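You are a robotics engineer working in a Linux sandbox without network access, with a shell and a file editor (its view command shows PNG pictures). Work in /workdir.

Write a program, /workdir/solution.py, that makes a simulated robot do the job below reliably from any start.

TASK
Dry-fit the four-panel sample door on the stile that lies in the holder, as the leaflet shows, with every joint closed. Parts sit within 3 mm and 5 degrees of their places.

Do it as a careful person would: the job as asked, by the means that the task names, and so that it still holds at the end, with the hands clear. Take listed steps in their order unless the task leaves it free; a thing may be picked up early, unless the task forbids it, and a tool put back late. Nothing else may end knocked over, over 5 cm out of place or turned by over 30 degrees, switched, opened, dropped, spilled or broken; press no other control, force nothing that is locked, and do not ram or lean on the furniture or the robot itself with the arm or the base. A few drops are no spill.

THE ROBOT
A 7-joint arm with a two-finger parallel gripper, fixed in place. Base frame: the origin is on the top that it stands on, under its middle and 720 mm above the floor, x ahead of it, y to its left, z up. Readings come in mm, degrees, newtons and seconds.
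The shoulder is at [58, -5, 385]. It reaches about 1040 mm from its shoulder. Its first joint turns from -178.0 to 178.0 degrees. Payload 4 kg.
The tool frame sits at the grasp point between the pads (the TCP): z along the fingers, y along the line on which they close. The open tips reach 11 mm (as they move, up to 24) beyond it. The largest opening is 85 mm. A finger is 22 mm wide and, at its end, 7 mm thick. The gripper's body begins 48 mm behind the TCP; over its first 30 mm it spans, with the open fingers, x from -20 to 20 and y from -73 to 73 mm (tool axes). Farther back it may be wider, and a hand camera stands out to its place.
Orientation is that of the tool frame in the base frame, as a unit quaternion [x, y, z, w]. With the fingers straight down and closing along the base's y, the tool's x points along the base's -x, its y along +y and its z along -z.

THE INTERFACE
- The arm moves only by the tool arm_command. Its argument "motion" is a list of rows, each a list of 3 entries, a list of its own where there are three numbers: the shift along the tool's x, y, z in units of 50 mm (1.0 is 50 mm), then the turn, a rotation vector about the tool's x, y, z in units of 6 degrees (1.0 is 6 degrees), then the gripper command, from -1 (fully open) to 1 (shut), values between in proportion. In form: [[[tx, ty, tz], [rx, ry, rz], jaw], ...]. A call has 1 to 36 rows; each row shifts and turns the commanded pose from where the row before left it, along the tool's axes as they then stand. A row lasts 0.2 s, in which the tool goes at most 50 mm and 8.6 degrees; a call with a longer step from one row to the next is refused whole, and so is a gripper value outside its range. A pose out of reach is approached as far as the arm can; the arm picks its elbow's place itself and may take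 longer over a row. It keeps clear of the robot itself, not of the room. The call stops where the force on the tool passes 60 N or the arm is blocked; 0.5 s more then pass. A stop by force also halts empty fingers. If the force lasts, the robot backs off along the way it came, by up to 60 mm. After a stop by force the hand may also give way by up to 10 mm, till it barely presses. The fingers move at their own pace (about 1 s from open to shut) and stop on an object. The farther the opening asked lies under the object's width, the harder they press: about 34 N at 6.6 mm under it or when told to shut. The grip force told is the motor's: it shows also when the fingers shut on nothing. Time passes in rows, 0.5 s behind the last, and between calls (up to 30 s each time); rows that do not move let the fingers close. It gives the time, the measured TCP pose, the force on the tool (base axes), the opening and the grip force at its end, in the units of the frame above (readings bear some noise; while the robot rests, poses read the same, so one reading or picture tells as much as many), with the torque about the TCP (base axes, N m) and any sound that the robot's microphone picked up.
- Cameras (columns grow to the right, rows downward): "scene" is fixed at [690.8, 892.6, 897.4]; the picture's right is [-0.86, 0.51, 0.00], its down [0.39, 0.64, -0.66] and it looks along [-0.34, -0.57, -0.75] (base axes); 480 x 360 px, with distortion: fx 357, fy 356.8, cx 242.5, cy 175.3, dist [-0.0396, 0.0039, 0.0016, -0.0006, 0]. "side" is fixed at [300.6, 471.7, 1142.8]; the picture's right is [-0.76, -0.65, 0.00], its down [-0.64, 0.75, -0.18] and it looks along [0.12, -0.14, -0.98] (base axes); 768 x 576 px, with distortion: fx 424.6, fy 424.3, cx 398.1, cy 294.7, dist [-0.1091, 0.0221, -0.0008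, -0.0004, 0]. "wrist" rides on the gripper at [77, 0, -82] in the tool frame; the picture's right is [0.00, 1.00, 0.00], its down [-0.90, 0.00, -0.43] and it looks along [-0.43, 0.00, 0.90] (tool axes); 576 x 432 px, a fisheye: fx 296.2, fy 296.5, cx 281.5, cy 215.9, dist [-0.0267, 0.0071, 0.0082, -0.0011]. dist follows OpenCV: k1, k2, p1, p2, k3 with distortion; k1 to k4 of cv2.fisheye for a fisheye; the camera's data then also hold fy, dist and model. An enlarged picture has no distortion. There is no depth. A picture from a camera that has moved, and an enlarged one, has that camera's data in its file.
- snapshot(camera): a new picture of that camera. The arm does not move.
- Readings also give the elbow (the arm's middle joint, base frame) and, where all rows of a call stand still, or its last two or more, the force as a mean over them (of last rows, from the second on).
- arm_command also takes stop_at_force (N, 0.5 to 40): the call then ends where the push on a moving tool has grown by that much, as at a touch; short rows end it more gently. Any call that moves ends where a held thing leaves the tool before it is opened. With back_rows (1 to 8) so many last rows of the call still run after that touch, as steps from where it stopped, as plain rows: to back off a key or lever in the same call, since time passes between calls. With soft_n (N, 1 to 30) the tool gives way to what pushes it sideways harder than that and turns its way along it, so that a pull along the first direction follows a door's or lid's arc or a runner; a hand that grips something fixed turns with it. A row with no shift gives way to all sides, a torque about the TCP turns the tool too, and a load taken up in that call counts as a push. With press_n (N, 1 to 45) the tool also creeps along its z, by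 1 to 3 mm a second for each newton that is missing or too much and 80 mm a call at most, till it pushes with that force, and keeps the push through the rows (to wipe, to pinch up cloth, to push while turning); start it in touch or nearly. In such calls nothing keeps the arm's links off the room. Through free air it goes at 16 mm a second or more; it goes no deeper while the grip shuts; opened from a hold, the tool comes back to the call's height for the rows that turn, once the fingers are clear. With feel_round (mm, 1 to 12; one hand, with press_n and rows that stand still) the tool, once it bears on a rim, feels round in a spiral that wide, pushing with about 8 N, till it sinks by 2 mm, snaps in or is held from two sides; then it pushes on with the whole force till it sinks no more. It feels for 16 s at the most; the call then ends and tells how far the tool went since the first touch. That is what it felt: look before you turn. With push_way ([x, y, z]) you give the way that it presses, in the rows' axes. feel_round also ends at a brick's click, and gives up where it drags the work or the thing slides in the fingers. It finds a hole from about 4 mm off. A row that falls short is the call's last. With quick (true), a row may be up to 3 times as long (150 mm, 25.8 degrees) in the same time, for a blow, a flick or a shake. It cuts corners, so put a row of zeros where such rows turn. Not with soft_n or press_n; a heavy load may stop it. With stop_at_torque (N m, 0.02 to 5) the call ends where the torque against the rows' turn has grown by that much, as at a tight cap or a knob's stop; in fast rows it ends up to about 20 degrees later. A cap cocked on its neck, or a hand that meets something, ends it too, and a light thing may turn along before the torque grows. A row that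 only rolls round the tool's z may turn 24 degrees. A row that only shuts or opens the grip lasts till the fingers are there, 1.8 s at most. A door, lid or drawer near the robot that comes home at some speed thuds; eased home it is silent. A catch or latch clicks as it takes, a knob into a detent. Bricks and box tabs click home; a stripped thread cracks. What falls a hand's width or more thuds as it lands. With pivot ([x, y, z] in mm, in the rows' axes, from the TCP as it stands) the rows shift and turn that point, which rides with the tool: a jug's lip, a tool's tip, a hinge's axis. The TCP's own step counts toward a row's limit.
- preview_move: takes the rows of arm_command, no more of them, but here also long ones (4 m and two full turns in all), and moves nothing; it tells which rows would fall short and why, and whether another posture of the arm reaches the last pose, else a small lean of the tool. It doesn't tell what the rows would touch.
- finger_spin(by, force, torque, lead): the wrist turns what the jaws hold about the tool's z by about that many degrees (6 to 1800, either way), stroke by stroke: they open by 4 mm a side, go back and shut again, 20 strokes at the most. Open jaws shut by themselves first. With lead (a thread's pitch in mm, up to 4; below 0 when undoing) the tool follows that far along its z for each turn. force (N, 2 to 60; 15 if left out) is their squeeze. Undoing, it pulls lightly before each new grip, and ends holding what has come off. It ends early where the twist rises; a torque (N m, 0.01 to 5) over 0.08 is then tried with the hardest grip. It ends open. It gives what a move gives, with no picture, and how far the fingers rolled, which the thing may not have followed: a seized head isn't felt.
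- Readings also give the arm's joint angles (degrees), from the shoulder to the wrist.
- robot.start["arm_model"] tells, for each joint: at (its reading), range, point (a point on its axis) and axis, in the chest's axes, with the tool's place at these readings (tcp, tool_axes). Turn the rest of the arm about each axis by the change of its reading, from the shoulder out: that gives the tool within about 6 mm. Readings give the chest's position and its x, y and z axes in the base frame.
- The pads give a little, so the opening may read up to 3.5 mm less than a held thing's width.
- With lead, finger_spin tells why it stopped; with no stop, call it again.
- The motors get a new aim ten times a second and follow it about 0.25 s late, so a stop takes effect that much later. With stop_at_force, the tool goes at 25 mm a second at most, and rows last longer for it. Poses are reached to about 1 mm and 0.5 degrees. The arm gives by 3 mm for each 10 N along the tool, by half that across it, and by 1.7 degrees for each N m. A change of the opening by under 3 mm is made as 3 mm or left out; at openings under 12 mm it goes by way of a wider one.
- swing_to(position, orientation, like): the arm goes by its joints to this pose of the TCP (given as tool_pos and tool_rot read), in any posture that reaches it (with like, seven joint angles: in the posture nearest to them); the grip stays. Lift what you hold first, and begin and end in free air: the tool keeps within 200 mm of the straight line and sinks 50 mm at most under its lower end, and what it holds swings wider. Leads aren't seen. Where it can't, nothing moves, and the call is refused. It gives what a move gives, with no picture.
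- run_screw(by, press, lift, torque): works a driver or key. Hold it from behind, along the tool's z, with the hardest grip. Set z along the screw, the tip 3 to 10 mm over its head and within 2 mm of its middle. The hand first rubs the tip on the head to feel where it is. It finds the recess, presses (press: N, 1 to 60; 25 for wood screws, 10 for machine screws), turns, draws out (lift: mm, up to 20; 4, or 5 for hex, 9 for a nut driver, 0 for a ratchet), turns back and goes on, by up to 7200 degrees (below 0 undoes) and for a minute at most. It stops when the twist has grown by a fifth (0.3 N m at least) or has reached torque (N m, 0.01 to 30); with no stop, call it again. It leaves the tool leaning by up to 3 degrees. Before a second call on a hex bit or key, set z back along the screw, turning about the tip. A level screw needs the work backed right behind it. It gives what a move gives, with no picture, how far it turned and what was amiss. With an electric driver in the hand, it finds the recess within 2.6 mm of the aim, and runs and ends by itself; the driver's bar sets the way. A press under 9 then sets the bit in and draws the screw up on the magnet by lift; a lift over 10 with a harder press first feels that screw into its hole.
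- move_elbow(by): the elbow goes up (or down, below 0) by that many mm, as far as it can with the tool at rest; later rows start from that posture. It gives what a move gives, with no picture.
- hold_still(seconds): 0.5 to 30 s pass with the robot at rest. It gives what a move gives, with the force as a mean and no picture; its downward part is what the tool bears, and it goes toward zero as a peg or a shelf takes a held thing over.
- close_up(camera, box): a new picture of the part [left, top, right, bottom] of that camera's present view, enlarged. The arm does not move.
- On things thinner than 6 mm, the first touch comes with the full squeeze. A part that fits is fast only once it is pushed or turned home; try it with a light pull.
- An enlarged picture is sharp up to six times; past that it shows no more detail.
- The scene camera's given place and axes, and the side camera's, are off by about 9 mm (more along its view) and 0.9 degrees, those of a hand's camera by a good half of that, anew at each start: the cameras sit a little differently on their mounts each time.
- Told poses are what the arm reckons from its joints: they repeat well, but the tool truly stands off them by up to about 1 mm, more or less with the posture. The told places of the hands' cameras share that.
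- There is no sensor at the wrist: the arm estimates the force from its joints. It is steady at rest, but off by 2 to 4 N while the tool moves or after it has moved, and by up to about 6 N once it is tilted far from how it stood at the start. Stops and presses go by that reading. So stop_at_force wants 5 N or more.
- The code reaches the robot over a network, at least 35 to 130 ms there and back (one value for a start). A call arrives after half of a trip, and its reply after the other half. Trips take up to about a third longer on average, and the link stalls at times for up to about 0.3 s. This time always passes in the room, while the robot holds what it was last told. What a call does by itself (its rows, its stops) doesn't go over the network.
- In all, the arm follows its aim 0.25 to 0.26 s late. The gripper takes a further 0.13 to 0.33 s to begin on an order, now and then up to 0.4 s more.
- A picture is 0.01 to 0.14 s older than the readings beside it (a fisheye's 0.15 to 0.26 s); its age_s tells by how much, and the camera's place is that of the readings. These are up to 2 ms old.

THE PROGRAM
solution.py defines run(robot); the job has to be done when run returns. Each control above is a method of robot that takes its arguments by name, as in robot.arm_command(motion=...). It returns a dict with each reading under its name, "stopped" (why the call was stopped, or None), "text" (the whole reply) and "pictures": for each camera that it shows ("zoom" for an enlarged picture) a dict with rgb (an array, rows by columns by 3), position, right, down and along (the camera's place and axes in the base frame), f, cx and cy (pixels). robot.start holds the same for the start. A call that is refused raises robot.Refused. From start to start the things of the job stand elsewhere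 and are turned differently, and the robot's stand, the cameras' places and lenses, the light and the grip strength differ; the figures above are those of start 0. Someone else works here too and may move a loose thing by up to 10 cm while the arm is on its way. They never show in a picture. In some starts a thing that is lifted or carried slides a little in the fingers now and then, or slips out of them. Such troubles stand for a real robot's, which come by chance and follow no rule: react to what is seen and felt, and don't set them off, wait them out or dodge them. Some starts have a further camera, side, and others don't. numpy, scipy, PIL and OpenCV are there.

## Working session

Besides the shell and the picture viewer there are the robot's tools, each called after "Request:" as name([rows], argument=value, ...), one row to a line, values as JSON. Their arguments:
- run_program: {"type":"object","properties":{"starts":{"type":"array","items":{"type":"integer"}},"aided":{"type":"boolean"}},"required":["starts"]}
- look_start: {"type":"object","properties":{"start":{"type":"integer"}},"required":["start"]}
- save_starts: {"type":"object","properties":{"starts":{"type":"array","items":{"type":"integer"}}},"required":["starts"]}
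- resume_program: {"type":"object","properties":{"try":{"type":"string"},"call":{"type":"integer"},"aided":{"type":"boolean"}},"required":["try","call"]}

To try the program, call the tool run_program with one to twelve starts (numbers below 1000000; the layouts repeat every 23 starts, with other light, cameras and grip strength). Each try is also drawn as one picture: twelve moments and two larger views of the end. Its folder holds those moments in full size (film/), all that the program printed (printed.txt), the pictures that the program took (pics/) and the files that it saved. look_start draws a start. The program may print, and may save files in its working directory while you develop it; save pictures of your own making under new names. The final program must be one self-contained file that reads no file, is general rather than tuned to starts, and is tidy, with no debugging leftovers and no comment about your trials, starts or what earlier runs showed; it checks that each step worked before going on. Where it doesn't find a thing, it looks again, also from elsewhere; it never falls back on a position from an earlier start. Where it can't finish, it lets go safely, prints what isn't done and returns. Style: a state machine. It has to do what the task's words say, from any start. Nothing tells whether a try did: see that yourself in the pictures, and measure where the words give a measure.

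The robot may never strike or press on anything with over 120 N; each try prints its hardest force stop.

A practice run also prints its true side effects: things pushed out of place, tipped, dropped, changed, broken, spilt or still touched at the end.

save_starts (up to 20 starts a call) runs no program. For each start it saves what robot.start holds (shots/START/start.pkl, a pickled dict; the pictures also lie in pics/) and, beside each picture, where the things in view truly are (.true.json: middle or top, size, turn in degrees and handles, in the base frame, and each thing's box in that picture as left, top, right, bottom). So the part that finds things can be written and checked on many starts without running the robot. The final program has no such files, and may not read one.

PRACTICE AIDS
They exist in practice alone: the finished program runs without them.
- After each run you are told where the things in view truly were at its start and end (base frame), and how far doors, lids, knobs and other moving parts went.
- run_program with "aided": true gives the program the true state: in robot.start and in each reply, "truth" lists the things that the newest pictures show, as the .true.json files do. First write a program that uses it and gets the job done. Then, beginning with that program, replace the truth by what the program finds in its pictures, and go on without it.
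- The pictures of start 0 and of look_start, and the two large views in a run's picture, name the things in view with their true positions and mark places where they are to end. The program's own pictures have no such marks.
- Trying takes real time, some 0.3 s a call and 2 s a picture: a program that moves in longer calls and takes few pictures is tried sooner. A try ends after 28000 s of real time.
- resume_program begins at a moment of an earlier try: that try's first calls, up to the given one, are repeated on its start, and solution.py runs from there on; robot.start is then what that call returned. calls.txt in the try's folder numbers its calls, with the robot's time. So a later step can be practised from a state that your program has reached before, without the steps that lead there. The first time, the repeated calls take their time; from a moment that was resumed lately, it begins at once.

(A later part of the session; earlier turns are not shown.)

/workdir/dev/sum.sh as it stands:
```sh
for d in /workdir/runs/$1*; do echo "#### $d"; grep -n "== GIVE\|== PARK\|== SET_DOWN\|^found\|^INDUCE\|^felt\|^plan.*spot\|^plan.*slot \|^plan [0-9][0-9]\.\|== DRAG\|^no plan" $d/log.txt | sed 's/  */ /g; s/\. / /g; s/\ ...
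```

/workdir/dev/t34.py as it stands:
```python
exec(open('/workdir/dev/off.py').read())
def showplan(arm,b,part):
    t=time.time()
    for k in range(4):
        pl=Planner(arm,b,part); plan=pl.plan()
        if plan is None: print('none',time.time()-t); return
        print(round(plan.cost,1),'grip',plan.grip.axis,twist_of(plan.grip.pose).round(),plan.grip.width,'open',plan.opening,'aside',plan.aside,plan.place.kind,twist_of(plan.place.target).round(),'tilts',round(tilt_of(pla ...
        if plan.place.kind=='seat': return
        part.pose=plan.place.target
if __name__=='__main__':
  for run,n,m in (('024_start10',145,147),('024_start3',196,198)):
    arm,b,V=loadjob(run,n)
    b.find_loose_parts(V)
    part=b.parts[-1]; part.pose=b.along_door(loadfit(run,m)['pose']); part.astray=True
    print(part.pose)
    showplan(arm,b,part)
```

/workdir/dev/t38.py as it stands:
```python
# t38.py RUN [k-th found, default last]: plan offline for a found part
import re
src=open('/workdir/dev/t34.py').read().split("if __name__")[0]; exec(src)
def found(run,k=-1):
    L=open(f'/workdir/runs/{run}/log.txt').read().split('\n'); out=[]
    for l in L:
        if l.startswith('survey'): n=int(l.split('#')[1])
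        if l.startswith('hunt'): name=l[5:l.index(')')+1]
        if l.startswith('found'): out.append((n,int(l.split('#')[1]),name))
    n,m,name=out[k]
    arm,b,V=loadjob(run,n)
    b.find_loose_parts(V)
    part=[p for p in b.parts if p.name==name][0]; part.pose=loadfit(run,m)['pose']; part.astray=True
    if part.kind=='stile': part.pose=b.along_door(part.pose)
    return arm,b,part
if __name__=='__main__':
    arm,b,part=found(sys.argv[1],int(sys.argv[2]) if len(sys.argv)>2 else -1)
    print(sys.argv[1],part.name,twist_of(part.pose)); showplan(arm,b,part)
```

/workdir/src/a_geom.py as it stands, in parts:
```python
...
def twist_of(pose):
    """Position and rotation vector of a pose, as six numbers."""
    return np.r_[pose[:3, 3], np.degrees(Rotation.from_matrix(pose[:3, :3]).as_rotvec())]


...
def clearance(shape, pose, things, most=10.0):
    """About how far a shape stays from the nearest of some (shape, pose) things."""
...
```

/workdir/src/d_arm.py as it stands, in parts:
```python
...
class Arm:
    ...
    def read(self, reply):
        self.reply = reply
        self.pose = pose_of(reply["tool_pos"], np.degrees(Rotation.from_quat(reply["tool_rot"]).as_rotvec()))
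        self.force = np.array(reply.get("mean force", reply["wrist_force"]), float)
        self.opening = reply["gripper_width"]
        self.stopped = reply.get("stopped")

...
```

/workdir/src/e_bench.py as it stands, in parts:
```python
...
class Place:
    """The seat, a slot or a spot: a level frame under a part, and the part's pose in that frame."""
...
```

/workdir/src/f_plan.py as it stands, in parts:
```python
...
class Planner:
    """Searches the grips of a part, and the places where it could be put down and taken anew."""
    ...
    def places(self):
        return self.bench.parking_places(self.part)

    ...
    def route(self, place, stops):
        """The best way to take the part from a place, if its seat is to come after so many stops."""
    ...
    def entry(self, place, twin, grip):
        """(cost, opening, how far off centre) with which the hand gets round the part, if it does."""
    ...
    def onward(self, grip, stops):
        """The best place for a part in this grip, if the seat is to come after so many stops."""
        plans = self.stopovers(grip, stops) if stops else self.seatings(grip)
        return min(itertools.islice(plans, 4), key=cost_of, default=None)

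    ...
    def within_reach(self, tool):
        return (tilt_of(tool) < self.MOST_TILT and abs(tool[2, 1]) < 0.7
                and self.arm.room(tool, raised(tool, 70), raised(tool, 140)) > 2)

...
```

View /tmp/a.png

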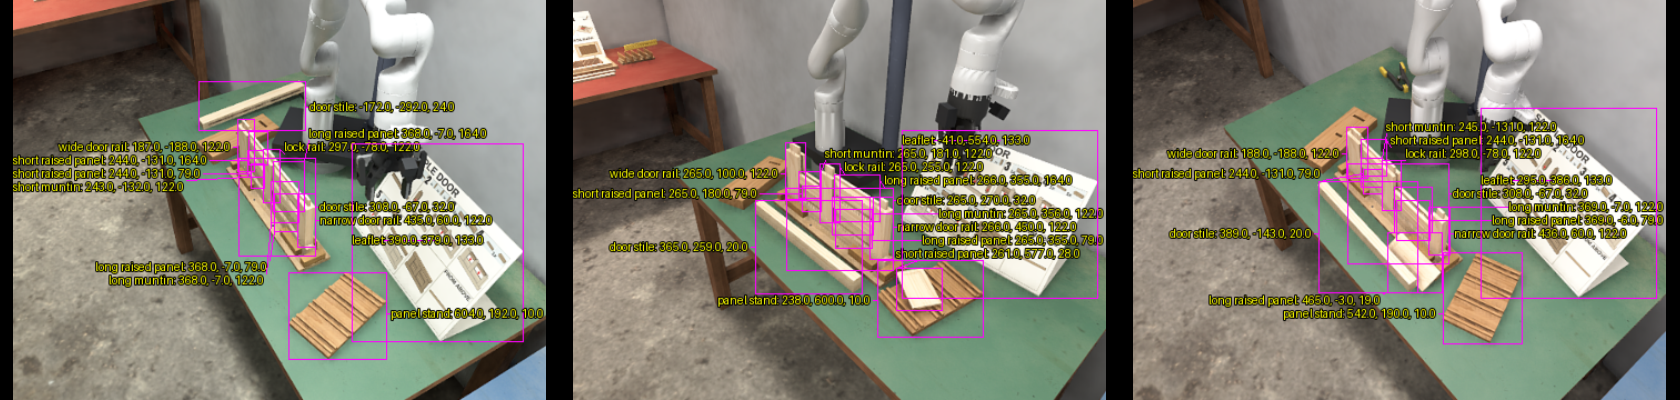

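```bash
cd /workdir && sed -n '592,$p' runs/029_start29/log.txt | grep -v "^place\|^slots\|steer\|^hull\|^\[(\|^fallen\|^survey\|^hunt" | sed 's/  */ /g; s/\. / /g; s/\(\.[0-9]\)[0-9]*/\1/g; s/ (step .)//' | grep -v "^swing" | cut -c1-130 | head -32; cat > dev/t40.py <<'EOF'
import sys
A=sys.argv[1:]; sys.argv=['x']
src=open('/workdir/dev/t38.py').read().split("if __name__=='__main__':\n    arm")[0]; exec(src)
arm,b,part=found(A[0],int(A[1]) if len(A)>1 else -1)
pl=Planner(arm,b,part); here=Place(0,'here',part.pose,np.eye(4))
print(part.name,part.pose[:3].round(2).tolist())
for s,p in pl.things:
    d=clearance(part.shape,part.pose,[(s,p)],30)
    if d<30: print(s.high,twist_of(p),round(d,1))
for name,G in (('any',pl.any_grips),('slight',pl.slight_grips)):
    R=[(g,t) for g in G for t in range(len(part.twins)) if pl.within_reach(part.pose@part.twins[t]@g.pose)]
    E=[(g,t) for g,t in R if pl.entry(here,t,g)]
    print(name,len(G),'reach',len(R),'entry',len(E),'onward',[sum(bool(pl.onward(g,k)) for g,t in E[:12]) for k in (1,2,3)])
print([(p.kind,twist_of(p.site)[[0,1,5]].round().tolist(),round(p.rest[2,3]),[bool(pl.route(p,k)) for k in (0,1)]) for p in pl.places[::4]][:14])
EOF
python3 dev/t40.py 029_start29 > /tmp/o1 2>&1 & python3 dev/t40.py 029_start30 > /tmp/o2 2>&1; wait; cat /tmp/o1 /tmp/o2
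```

```text
plan 51.6 [ 61 13 0 -49 -94 94.] 2 70.5 open 85.0 aside 0 short 0.0 slot [329 589 93 63 -73 63.] tilts 55.5 34.7
== RECOVER long panel 1412.2 [85.4, 38.2, -3.4, 64.7, 5.3, 78.0, 81.3]
== SURVEY long panel 1418.2 [85.3, 37.3, -3.8, 59.1, 5.4, 84.6, 81.6]
== CHOOSE long panel 1453.2 [76.2, 25.8, -6.8, 74.6, 3.7, 67.6, -2.6]
no plan short panel [251 575 28 51 -97 -94.]
== APPROACH long panel 1453.2 [76.2, 25.8, -6.8, 74.6, 3.7, 67.6, -2.6]
plan 51.7 [ 61 13 0 -49 -94 94.] 2 70.5 open 85.0 aside 0 short 0.0 slot [329 590 93 63 -73 63.] tilts 55.5 35.0
elbow 228.7 [72.4, 27.6, -18.4, 142.1, 158.4, 47.4, -173.5] None [ 0.2 0.1 0.1 -0.0 0.4 -0.1]
 fit [ 0.2 0.3 0.0 -0.3 0 -0.0] sup [0.8 0.7 0.8 0.8 0.8 0.8] seen [ 41 69 170 33 55 54.] score 0.8 #157
== GRASP long panel 1492.7 [72.4, 27.6, -18.4, 142.1, 158.4, 47.4, -173.5]
 fit [ 0.7 -0.9 0.5 0.0 0.0 0.1 ] sup [0.9 0.9 0.9 0.9 0.9 0.9] seen [ 31 71 142 29 48 55.] score 0.9 #158
opening 70.3 force [1.7 2.7 2.8] off [ 0.9 0.1 0.4 0.0 0.6 -0.0]
 fit [-0.6 -0.0 -0.5 0.0 -0.2 -0.2 ] sup [0.9 0.9 0.8 0.9 0.8 0.9] seen [26 63 91 30 27 45.] score 0.8 #159
 in hand [ 0.3 -1.2 -0.4 0.0 -0.3 0.4]
== CARRY long panel 1503.2 [56.5, 81.6, -35.8, 137.2, 170.3, 91.9, -152.5]
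elbow 25.9 [76.3, 58.9, -13.6, 64.2, 50.8, 69.2, 63.7] None [-0.6 -0.1 -1.2 -0.4 -0.2 0.2]
== ALIGN long panel 1512.5 [76.3, 58.9, -13.6, 64.2, 50.8, 69.2, 63.7]
 fit [ 0.0 -0.2 -0.1 -0.0 -0.1 0.0] sup [0.9 0.8 0.8 0.8 0.8 0.8] seen [26 64 95 31 27 45.] score 0.8 #160
 in hand [ 0.3 -1.5 -0.6 0.0 -0.5 0.4]
 fit [-1.2 -0.1 -0.8 0.1 -0 -0.3] sup [1 0.9 0.9 0.9 0.9 0.9] seen [ 30 194 253 161 88 43.] score 0.9 #161
 fit [-0.9 1.2 -0.0 0.2 0.0 -0.1] sup [0.9 0.9 0.9 0.9 0.9 0.9] seen [218 521 649 307 191 95.] score 0.9 #162
 fit [ 0.6 0.4 -1.7 -0.1 -0.0 -0.1] sup [0.9 0.8 0.7 0.8 0.7 0.8] seen [25 65 97 32 27 45.] score 0.8 #163
 fit [-1.8 -0.4 -0.0 0.3 0.0 0.5] sup [0.6 0.8 0.7 0.8 0.6 0.8] seen [ 30 132 108 77 31 88.] score 0.8 #164
 in hand [-0.8 -1.5 -2.3 0.3 -0.5 0.8]
== ENTER long panel 1515.0 [76.2, 59.8, -13.6, 64.1, 50.8, 68.9, 63.7]
 fit [ 2.3 0.3 -0.0 0.4 -0.0 -0.1] sup [0.9 0.8 0.8 0.8 0.7 0.8] seen [25 66 96 32 29 45.] score 0.8 #165
 fit [-1.5 0.1 -0.0 -0.0 0.0 -0.0] sup [0.5 0.7 0.7 0.8 0.7 0.7] seen [ 26 98 109 129 32 91.] score 0.7 #166
 in hand [ 0.0 -1.0 -2.4 0.6 -0.4 0.6]
 higher end -2.6 [ 0.0 0.6 5.2 -0.1 -0.1 0.6]
== LOWER long panel 1521.0 [76.4, 61.0, -13.3, 64.5, 51.3, 67.6, 62.5]
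seated at [ 0.3 0.1 0.3 -0.2 -0.1 0.1] [0.0 0.7 6.5] None
== RELEASE long panel 1522.8 [76.5, 61.8, -13.1, 63.9, 51.2, 67.7, 62.1]
short panel (step 5) [[-0.47, -0.0, -0.88, 261.56], [-0.88, 0.0, 0.47, 577.52], [-0.0, 1.0, -0.0, 28.23]]
[ 65. 110.  20.] [239.74 601.93  -0.61  -0.13  -0.06  81.1 ] 0.7
[212.  13.  20.] [265.78 270.89  31.93   0.02  -0.01  89.99] 24.3
[235.  50.  36.] [265.78 270.89   0.     0.02  -0.01  89.99] 4.8
any 192 reach 68 entry 38 onward [0, 0, 0]
slight 320 reach 300 entry 110 onward [0, 0, 0]
[('slot', [329.0, 588.0, 81.0], 35, [True, True]), ('slot', [269.0, 597.0, 81.0], 35, [True, True]), ('slot', [210.0, 607.0, 81.0], 35, [True, True]), ('slot', [151.0, 616.0, 81.0], 35, [True, True]), ('slot', [329.0, 588.0, 81.0], 57, [False, False]), ('slot', [269.0, 597.0, 81.0], 57, [False, False]), ('slot', [210.0, 607.0, 81.0], 57, [False, False]), ('slot', [151.0, 616.0, 81.0], 57, [False, False]), ('spot', [358.0, -273.0, 180.0], 8, [False, False]), ('spot', [370.0, -261.0, 90.0], 8, [False, False]), ('spot', [370.0, -261.0, 120.0], 8, [False, False]), ('spot', [370.0, -261.0, 150.0], 8, [False, False]), ('spot', [370.0, -261.0, -150.0], 8, [False, False]), ('spot', [370.0, -261.0, -120.0], 8, [False, False])]
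long panel (step 5) [[0.71, 0.32, 0.63, 466.28], [0.7, -0.32, -0.63, -3.39], [-0.0, 0.89, -0.45, 19.24]]
[212.  13.  20.] [308.27 -67.33  31.8   -0.    -0.02  45.  ] 20.8
[235.  50.  36.] [308.27 -67.33   0.    -0.    -0.02  45.  ] 0.4
[20.  13.  94.3] [435.51  59.96 121.86  -0.    -0.02  45.  ] 21.0
[212.  13.  20.] [ 388.68 -142.9    20.06    0.14    0.06   44.44] -0.8
any 192 reach 112 entry 0 onward [0, 0, 0]
slight 320 reach 480 entry 0 onward [0, 0, 0]
[('slot', [620.0, 158.0, 68.0], 35, [True, True]), ('slot', [565.0, 181.0, 68.0], 35, [True, True]), ('slot', [509.0, 204.0, 68.0], 35, [True, True]), ('slot', [454.0, 227.0, 68.0], 35, [True, True]), ('slot', [620.0, 158.0, 68.0], 82, [True, True]), ('slot', [565.0, 181.0, 68.0], 82, [True, True]), ('slot', [509.0, 204.0, 68.0], 82, [False, True]), ('slot', [454.0, 227.0, 68.0], 82, [False, True]), ('spot', [-212.0, -275.0, 75.0], 8, [False, False]), ('spot', [-236.0, -251.0, 45.0], 8, [False, False]), ('spot', [-248.0, -299.0, 135.0], 8, [False, True]), ('spot', [-212.0, -251.0, 105.0], 8, [False, True]), ('spot', [280.0, 133.0, 45.0], 8, [False, True]), ('spot', [-236.0, -263.0, -165.0], 8, [False, False])]
```

```bash
cd /workdir; cat build.sh; wc -l src/*.py; cat src/a_geom.py
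```

```text
cd /workdir; cat src/[a-z]_*.py dev/note.py "$@" > solution.py; python3 -m pyflakes solution.py 2>/dev/null; python3 -c "import solution"
   326 src/a_geom.py
   244 src/b_vision.py
   288 src/c_survey.py
   193 src/d_arm.py
   336 src/e_bench.py
   123 src/f_plan.py
    76 src/g_steer.py
   568 src/h_job.py
  2154 total
import collections
import dataclasses
import enum
import functools
import itertools
import operator

import cv2
import numpy as np
from scipy.ndimage import gaussian_filter
from scipy.optimize import least_squares, linear_sum_assignment
from scipy.spatial import ConvexHull, cKDTree
from scipy.spatial.transform import Rotation


# ----------------------------------------------------------------------------
# Rigid poses: 4 x 4 matrices, in millimetres and degrees
# ----------------------------------------------------------------------------

def pose_of(position=(0, 0, 0), turn=(0, 0, 0)):
    """The pose with this position and rotation vector."""
    pose = np.eye(4)
    pose[:3, :3] = Rotation.from_rotvec(np.radians(turn)).as_matrix()
    pose[:3, 3] = position
    return pose


def shift(x=0.0, y=0.0, z=0.0):
    return pose_of((x, y, z))


def spin(x=0.0, y=0.0, z=0.0):
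    return pose_of(turn=(x, y, z))


def twist_of(pose):
    """Position and rotation vector of a pose, as six numbers."""
    return np.r_[pose[:3, 3], np.degrees(Rotation.from_matrix(pose[:3, :3]).as_rotvec())]


def from_twist(twist):
    return pose_of(twist[:3], twist[3:])


def inverse(pose):
    return np.linalg.inv(pose)


def between(a, b):
    """The twist that takes pose a to pose b, in the axes of a."""
    return twist_of(inverse(a) @ b)


def apply(pose, points):
    return np.asarray(points, float) @ pose[:3, :3].T + pose[:3, 3]


def yaw_of(pose):
    return np.degrees(np.arctan2(pose[1, 0], pose[0, 0]))


def wrap(angle):
    return (angle + 180.0) % 360.0 - 180.0


def norm(vectors):
    return np.linalg.norm(vectors, axis=-1)


def raised(pose, by):
    return shift(z=by) @ pose


def at_height(pose, z):
    return raised(pose, z - pose[2, 3])


def tilt_of(tool):
    """How far the fingers are from pointing straight down."""
    return np.degrees(np.arccos(np.clip(-tool[2, 2], -1, 1)))


def withdrawn(tool, by):
    """The tool moved back as nearly upward as keeps the fingers in their planes."""
    way = np.array([0, 0, 1]) - tool[2, 1] * tool[:3, 1]
    return shift(*(by * way / norm(way))) @ tool


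def hand_down(yaw, lean=0.0):
    """Fingers down, camera toward yaw; a positive lean tips the hand away from its camera."""
    return spin(z=yaw) @ spin(y=-lean) @ spin(x=180)


# ----------------------------------------------------------------------------
# Shapes: unions of convex solids. Every part has x along the door, y through
# it and z up, about its own middle.
# ----------------------------------------------------------------------------

class Shape:
    """Convex solids, each given by its corners, with sample points along the outer edges."""

    def __init__(self, solids, spacing=2.0):
        self.solids, planes = solids, []
        for corners in solids:
            faces = ConvexHull(corners).equations
            planes.append(faces[np.unique(faces.round(4) + 0.0, axis=0, return_index=True)[1]])
        self.planes = np.vstack(planes)
        self.starts = np.cumsum([0] + [len(p) for p in planes[:-1]])
        self.low, self.high = np.vstack(solids).min(0), np.vstack(solids).max(0)
        edges = []
        for corners, faces in zip(solids, planes):
            on = np.abs(corners @ faces[:, :3].T + faces[:, 3]) < 1e-3
            for i, j in itertools.combinations(range(len(corners)), 2):
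                if (on[i] & on[j]).sum() == 2:
                    edges.append(self.edge(corners[i], corners[j], faces[on[i] & on[j], :3], spacing))
        self.points, self.tangents, self.faces = map(np.concatenate, zip(*edges))
        self.lines = np.repeat(np.arange(len(edges)), [len(e[0]) for e in edges])

    def edge(self, a, b, faces, spacing):
        """Points, tangents and face normals where this edge is not buried in another solid."""
        count = round(norm(b - a) / spacing - 0.4)
        points = a + (b - a) * (np.arange(count)[:, None] + 0.5) / max(count, 1)
        for mix in ((1, -0.2), (-0.2, 1)):
            points = points[~self.holds(points + 0.05 * np.dot(mix, faces))]
        count = len(points)
        return points, np.tile((b - a) / norm(b - a), (count, 1)), np.tile(faces, (count, 1, 1))

    def distance(self, points):
        """About how far outside the solid each point lies; below zero inside."""
        heights = points @ self.planes[:, :3].T + self.planes[:, 3]
        return np.maximum.reduceat(heights, self.starts, axis=1).min(1)

    def holds(self, points):
        return self.distance(points) < 0

    def hides(self, eye, points, margin):
        """Which points this solid hides from the eye (both in its own frame)."""
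        heights = points @ self.planes[:, :3].T + self.planes[:, 3] - margin
        rates = (eye - points) @ self.planes[:, :3].T
        rates[np.abs(rates) < 1e-9] = 1e-9
        crossing = -heights / rates
        enters = np.maximum.reduceat(np.where(rates < 0, crossing, 0), self.starts, axis=1)
        leaves = np.minimum.reduceat(np.where(rates > 0, crossing, 1), self.starts, axis=1)
        return (leaves > enters).any(1)

    def above(self, z):
        """Keep only the edges above this height."""
        keep = self.points[:, 2] > z
        self.points, self.tangents = self.points[keep], self.tangents[keep]
        self.faces, self.lines = self.faces[keep], self.lines[keep]
        return self

    def corners(self):
        return box(*np.column_stack([self.low, self.high]).ravel())

    def nearby(self, points, within):
        """Those of the points that lie near its box."""
        return points[((points > self.low - within) & (points < self.high + within)).all(1)]

    def body(self, count):
        """Points strewn evenly through it."""
        points = np.random.default_rng(0).uniform(self.low, self.high, (8 * count, 3))
        return points[self.holds(points)][:count]


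def assembly(things, spacing=2.0):
    """One shape made of some (shape, pose) things."""
    return Shape([apply(pose, solid) for shape, pose in things for solid in shape.solids], spacing)


def clearance(shape, pose, things, most=10.0):
    """About how far a shape stays from the nearest of some (shape, pose) things."""
    for other, place in things:
        relative = inverse(place) @ pose
        for solid, points in ((other, apply(relative, shape.points)),
                              (shape, apply(inverse(relative), other.points[::2]))):
            most = solid.distance(solid.nearby(points, most)).min(initial=most)
        if most < 0:
            break
    return most


class Relief:
    """How high things stand over each place of the bench, with a margin round them."""

    CELL, HALF, MARGIN = 5.0, 1500.0, 15.0

    def __init__(self, things):
        heights = np.zeros((round(2 * self.HALF / self.CELL),) * 2, np.float32)
        solids = [apply(pose, solid) for shape, pose in things for solid in shape.solids]
        for solid in sorted(solids, key=lambda corners: corners[:, 2].max()):
            cv2.fillConvexPoly(heights, cv2.convexHull(self.cells(solid)), solid[:, 2].max())
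        self.heights = cv2.dilate(heights, np.ones((9, 9))) + self.MARGIN

    def cells(self, points):
        return np.rint((points[:, :2] + self.HALF) / self.CELL).astype(np.int32)

    def lift(self, points, floor=0.0):
        """By how much the points have to rise to pass over everything and over the floor."""
        columns, rows = self.cells(points).T
        return max(0.0, (np.maximum(self.heights[rows, columns], floor) - points[:, 2]).max())


def box(x0, x1, y0, y1, z0, z1):
    return np.array(list(itertools.product((x0, x1), (y0, y1), (z0, z1))), float)


def slab(length, width, z0, z1, x=0.0, y=0.0):
    return box(x - length / 2, x + length / 2, y - width / 2, y + width / 2, z0, z1)


def tenon(length, height, x=0.0):
    """A tongue with chamfered upper and lower ends."""
    half, cut = height / 2, 2 * CHAMFER
    return np.vstack([slab(length, TONGUE, LEAD_IN - half, half - LEAD_IN, x),
                      slab(length - cut, TONGUE - cut, -half, half, x)])


THICK = 26.0            # of stiles, rails and muntins
GROOVE = 7.6            # width of the grooves
GROOVE_DEPTH = 8.0
TONGUE = 7.0            # thickness of tenons and panel rims
CHAMFER = 1.25          # width of the chamfers on tenons and rims
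LEAD_IN = 2.1           # length of a tenon's chamfer
TENON = 24.3            # length of a rail's tenons
RAIL = 140.0            # a rail from shoulder to shoulder
STILE_LENGTH = 424.0
STILE_HEIGHT = 40.0
STILE_TOP = 52.0        # top of the stile in the holder
RAIL_WIDTH = {"wide": 60.0, "lock": 50.0, "narrow": 40.0}
RAIL_PLACE = {"wide": -170.0, "lock": -15.0, "narrow": 180.0}
BAY_WIDTH = {"short": 100.0, "long": 150.0}
BAY_PLACE = {"short": -90.0, "long": 85.0}
PANEL_HEIGHT = 70.5
MUNTIN_HEIGHT = 30.0
BLOCK_SLOTS = (-100, 0, 100)
STAND_SLOTS = (-90, -30, 30, 90)
SLOT_FLOOR, SLOT_TOP = 12.0, 20.0
HAND_CAMERA = (77.0, 0.0, -82.0)


def cheeks(length, height):
    return [slab(length, (THICK - GROOVE) / 2, -height / 2, height / 2, y=side * (THICK + GROOVE) / 4)
            for side in (-1, 1)]


def stile_shape():
    ends = [-STILE_LENGTH / 2, STILE_LENGTH / 2]
    ends[1:1] = [x + side * (RAIL_WIDTH[name] / 2 - 8.8)
                 for name, x in RAIL_PLACE.items() for side in (-1, 1)]
    tops = (20, -6, 12, -6, 12, -6, 20)
    core = [box(a, b, -GROOVE / 2, GROOVE / 2, -20, top) for a, b, top in zip(ends, ends[1:], tops)]
    return Shape(cheeks(STILE_LENGTH, STILE_HEIGHT) + core).above(6)


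def top_stile_shape():
    """The stile with its groove down."""
    run = STILE_LENGTH - 42
    plugs = [slab(21, GROOVE, -20, GROOVE_DEPTH - 20, side * (run + 21) / 2) for side in (-1, 1)]
    return Shape(cheeks(STILE_LENGTH, STILE_HEIGHT) + [slab(STILE_LENGTH, GROOVE, GROOVE_DEPTH - 20, 20)] + plugs)


def rail_shape(name):
    half = RAIL_WIDTH[name] / 2
    left = -half if name == "wide" else GROOVE_DEPTH - half
    right = half if name == "narrow" else half - GROOVE_DEPTH
    core = box(left, right, -GROOVE / 2, GROOVE / 2, -RAIL / 2, RAIL / 2)
    return Shape(cheeks(2 * half, RAIL) + [core, tenon(2 * half - 18, RAIL + 2 * TENON)])


def muntin_shape(bay):
    body, core = BAY_WIDTH[bay] - 2, MUNTIN_HEIGHT - 2 * GROOVE_DEPTH
    stubs = [tenon(7.0, core, side * (body + 7) / 2) for side in (-1, 1)]
    return Shape(cheeks(body, MUNTIN_HEIGHT) + [slab(body, GROOVE, -core / 2, core / 2)] + stubs)


def panel_shape(bay):
    def layer(inset, thickness):
        half = PANEL_HEIGHT / 2 - inset
        return slab(BAY_WIDTH[bay] + 14 - 2 * inset, thickness, -half, half)

    return Shape([np.vstack([layer(0, TONGUE - 2 * CHAMFER), layer(1.5, TONGUE)]),
                  np.vstack([layer(9.6, TONGUE), layer(21, 16)])])


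def finger_reach(opening):
    """How far the finger tips reach beyond the TCP."""
    return float(np.interp(opening, (0, 26, 50, 70, 85), (24, 23.5, 20.5, 16, 11)))


@functools.cache
def hand_shape(opening, with_camera=True):
    """The gripper with its camera in the tool frame, about as it takes up room."""
    half, tip = opening / 2, finger_reach(opening)
    knuckle = float(np.interp(opening, (0, 40, 85), (63, 67, 73)))
    solids = [slab(40, 76, -100, -48)]
    if with_camera:
        solids += [slab(76, 90, -330, -95), box(-50, -25, -18, 18, -120, -80),
                   box(66, 101, -18, 18, -110, -80), box(30, 88, -46, 46, -170, -135)]
    for side in (-1, 1):
        solids.append(np.vstack([slab(23, 7.5, tip - 40, tip, y=side * (half + 3.75)),
                                 slab(23, 11, tip - 40, tip - 30, y=side * (half + 5.5))]))
        solids.append(np.vstack([slab(38, 20, tip - 44, tip - 36, y=side * (half + 10)),
                                 slab(38, 60, -85, -62, y=side * (knuckle - 30))]))
    return Shape(solids, spacing=6.0)


STILE = stile_shape()
TOP_STILE = top_stile_shape()
RAILS = {name: rail_shape(name) for name in RAIL_WIDTH}
STANDING_RAILS = [(RAILS[name], shift(x, 0, (STILE_HEIGHT + RAIL) / 2)) for name, x in RAIL_PLACE.items()]
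RAIL_TOPS = assembly(STANDING_RAILS).above(130)
FRAME = assembly(STANDING_RAILS + [(STILE, np.eye(4))]).above(6)
MUNTINS = {bay: muntin_shape(bay) for bay in BAY_WIDTH}
PANELS = {bay: panel_shape(bay) for bay in BAY_WIDTH}
HOLDER = Shape([slab(470, 100, 0, 12)]
               + [slab(22, 67, 12, 36, x=s * 224) for s in (-1, 1)]
               + [slab(89, 20, 12, 36, x=s * 145.5, y=t * 23.5) for s in (-1, 1) for t in (-1, 1)])
STILE_IN_HOLDER = assembly([(STILE, np.eye(4)), (HOLDER, shift(z=STILE_HEIGHT / 2 - STILE_TOP))])
BLOCK = Shape([slab(100, 270, 0, 34)])
STAND = Shape([slab(130, 220, 0, SLOT_FLOOR)]
              + [slab(130, 7, SLOT_FLOOR, SLOT_TOP, y=y + s * 8) for y in STAND_SLOTS for s in (-1, 1)])
LEAFLET = Shape([np.vstack([slab(420, 193, 0, 1), slab(420, 2, 264, 265, y=95.5)])], spacing=6.0)
COLUMN = Shape([slab(130, 130, 0, 270)], spacing=30.0)
ROBOT_PLATE = Shape([box(-95, 125, -122, 207, 0, 100)], spacing=6.0)
ROBOT_POSTS = Shape([slab(96, 96, 100, 440, x=60), slab(70, 70, 100, 900, -50, 165)], spacing=6.0)
```

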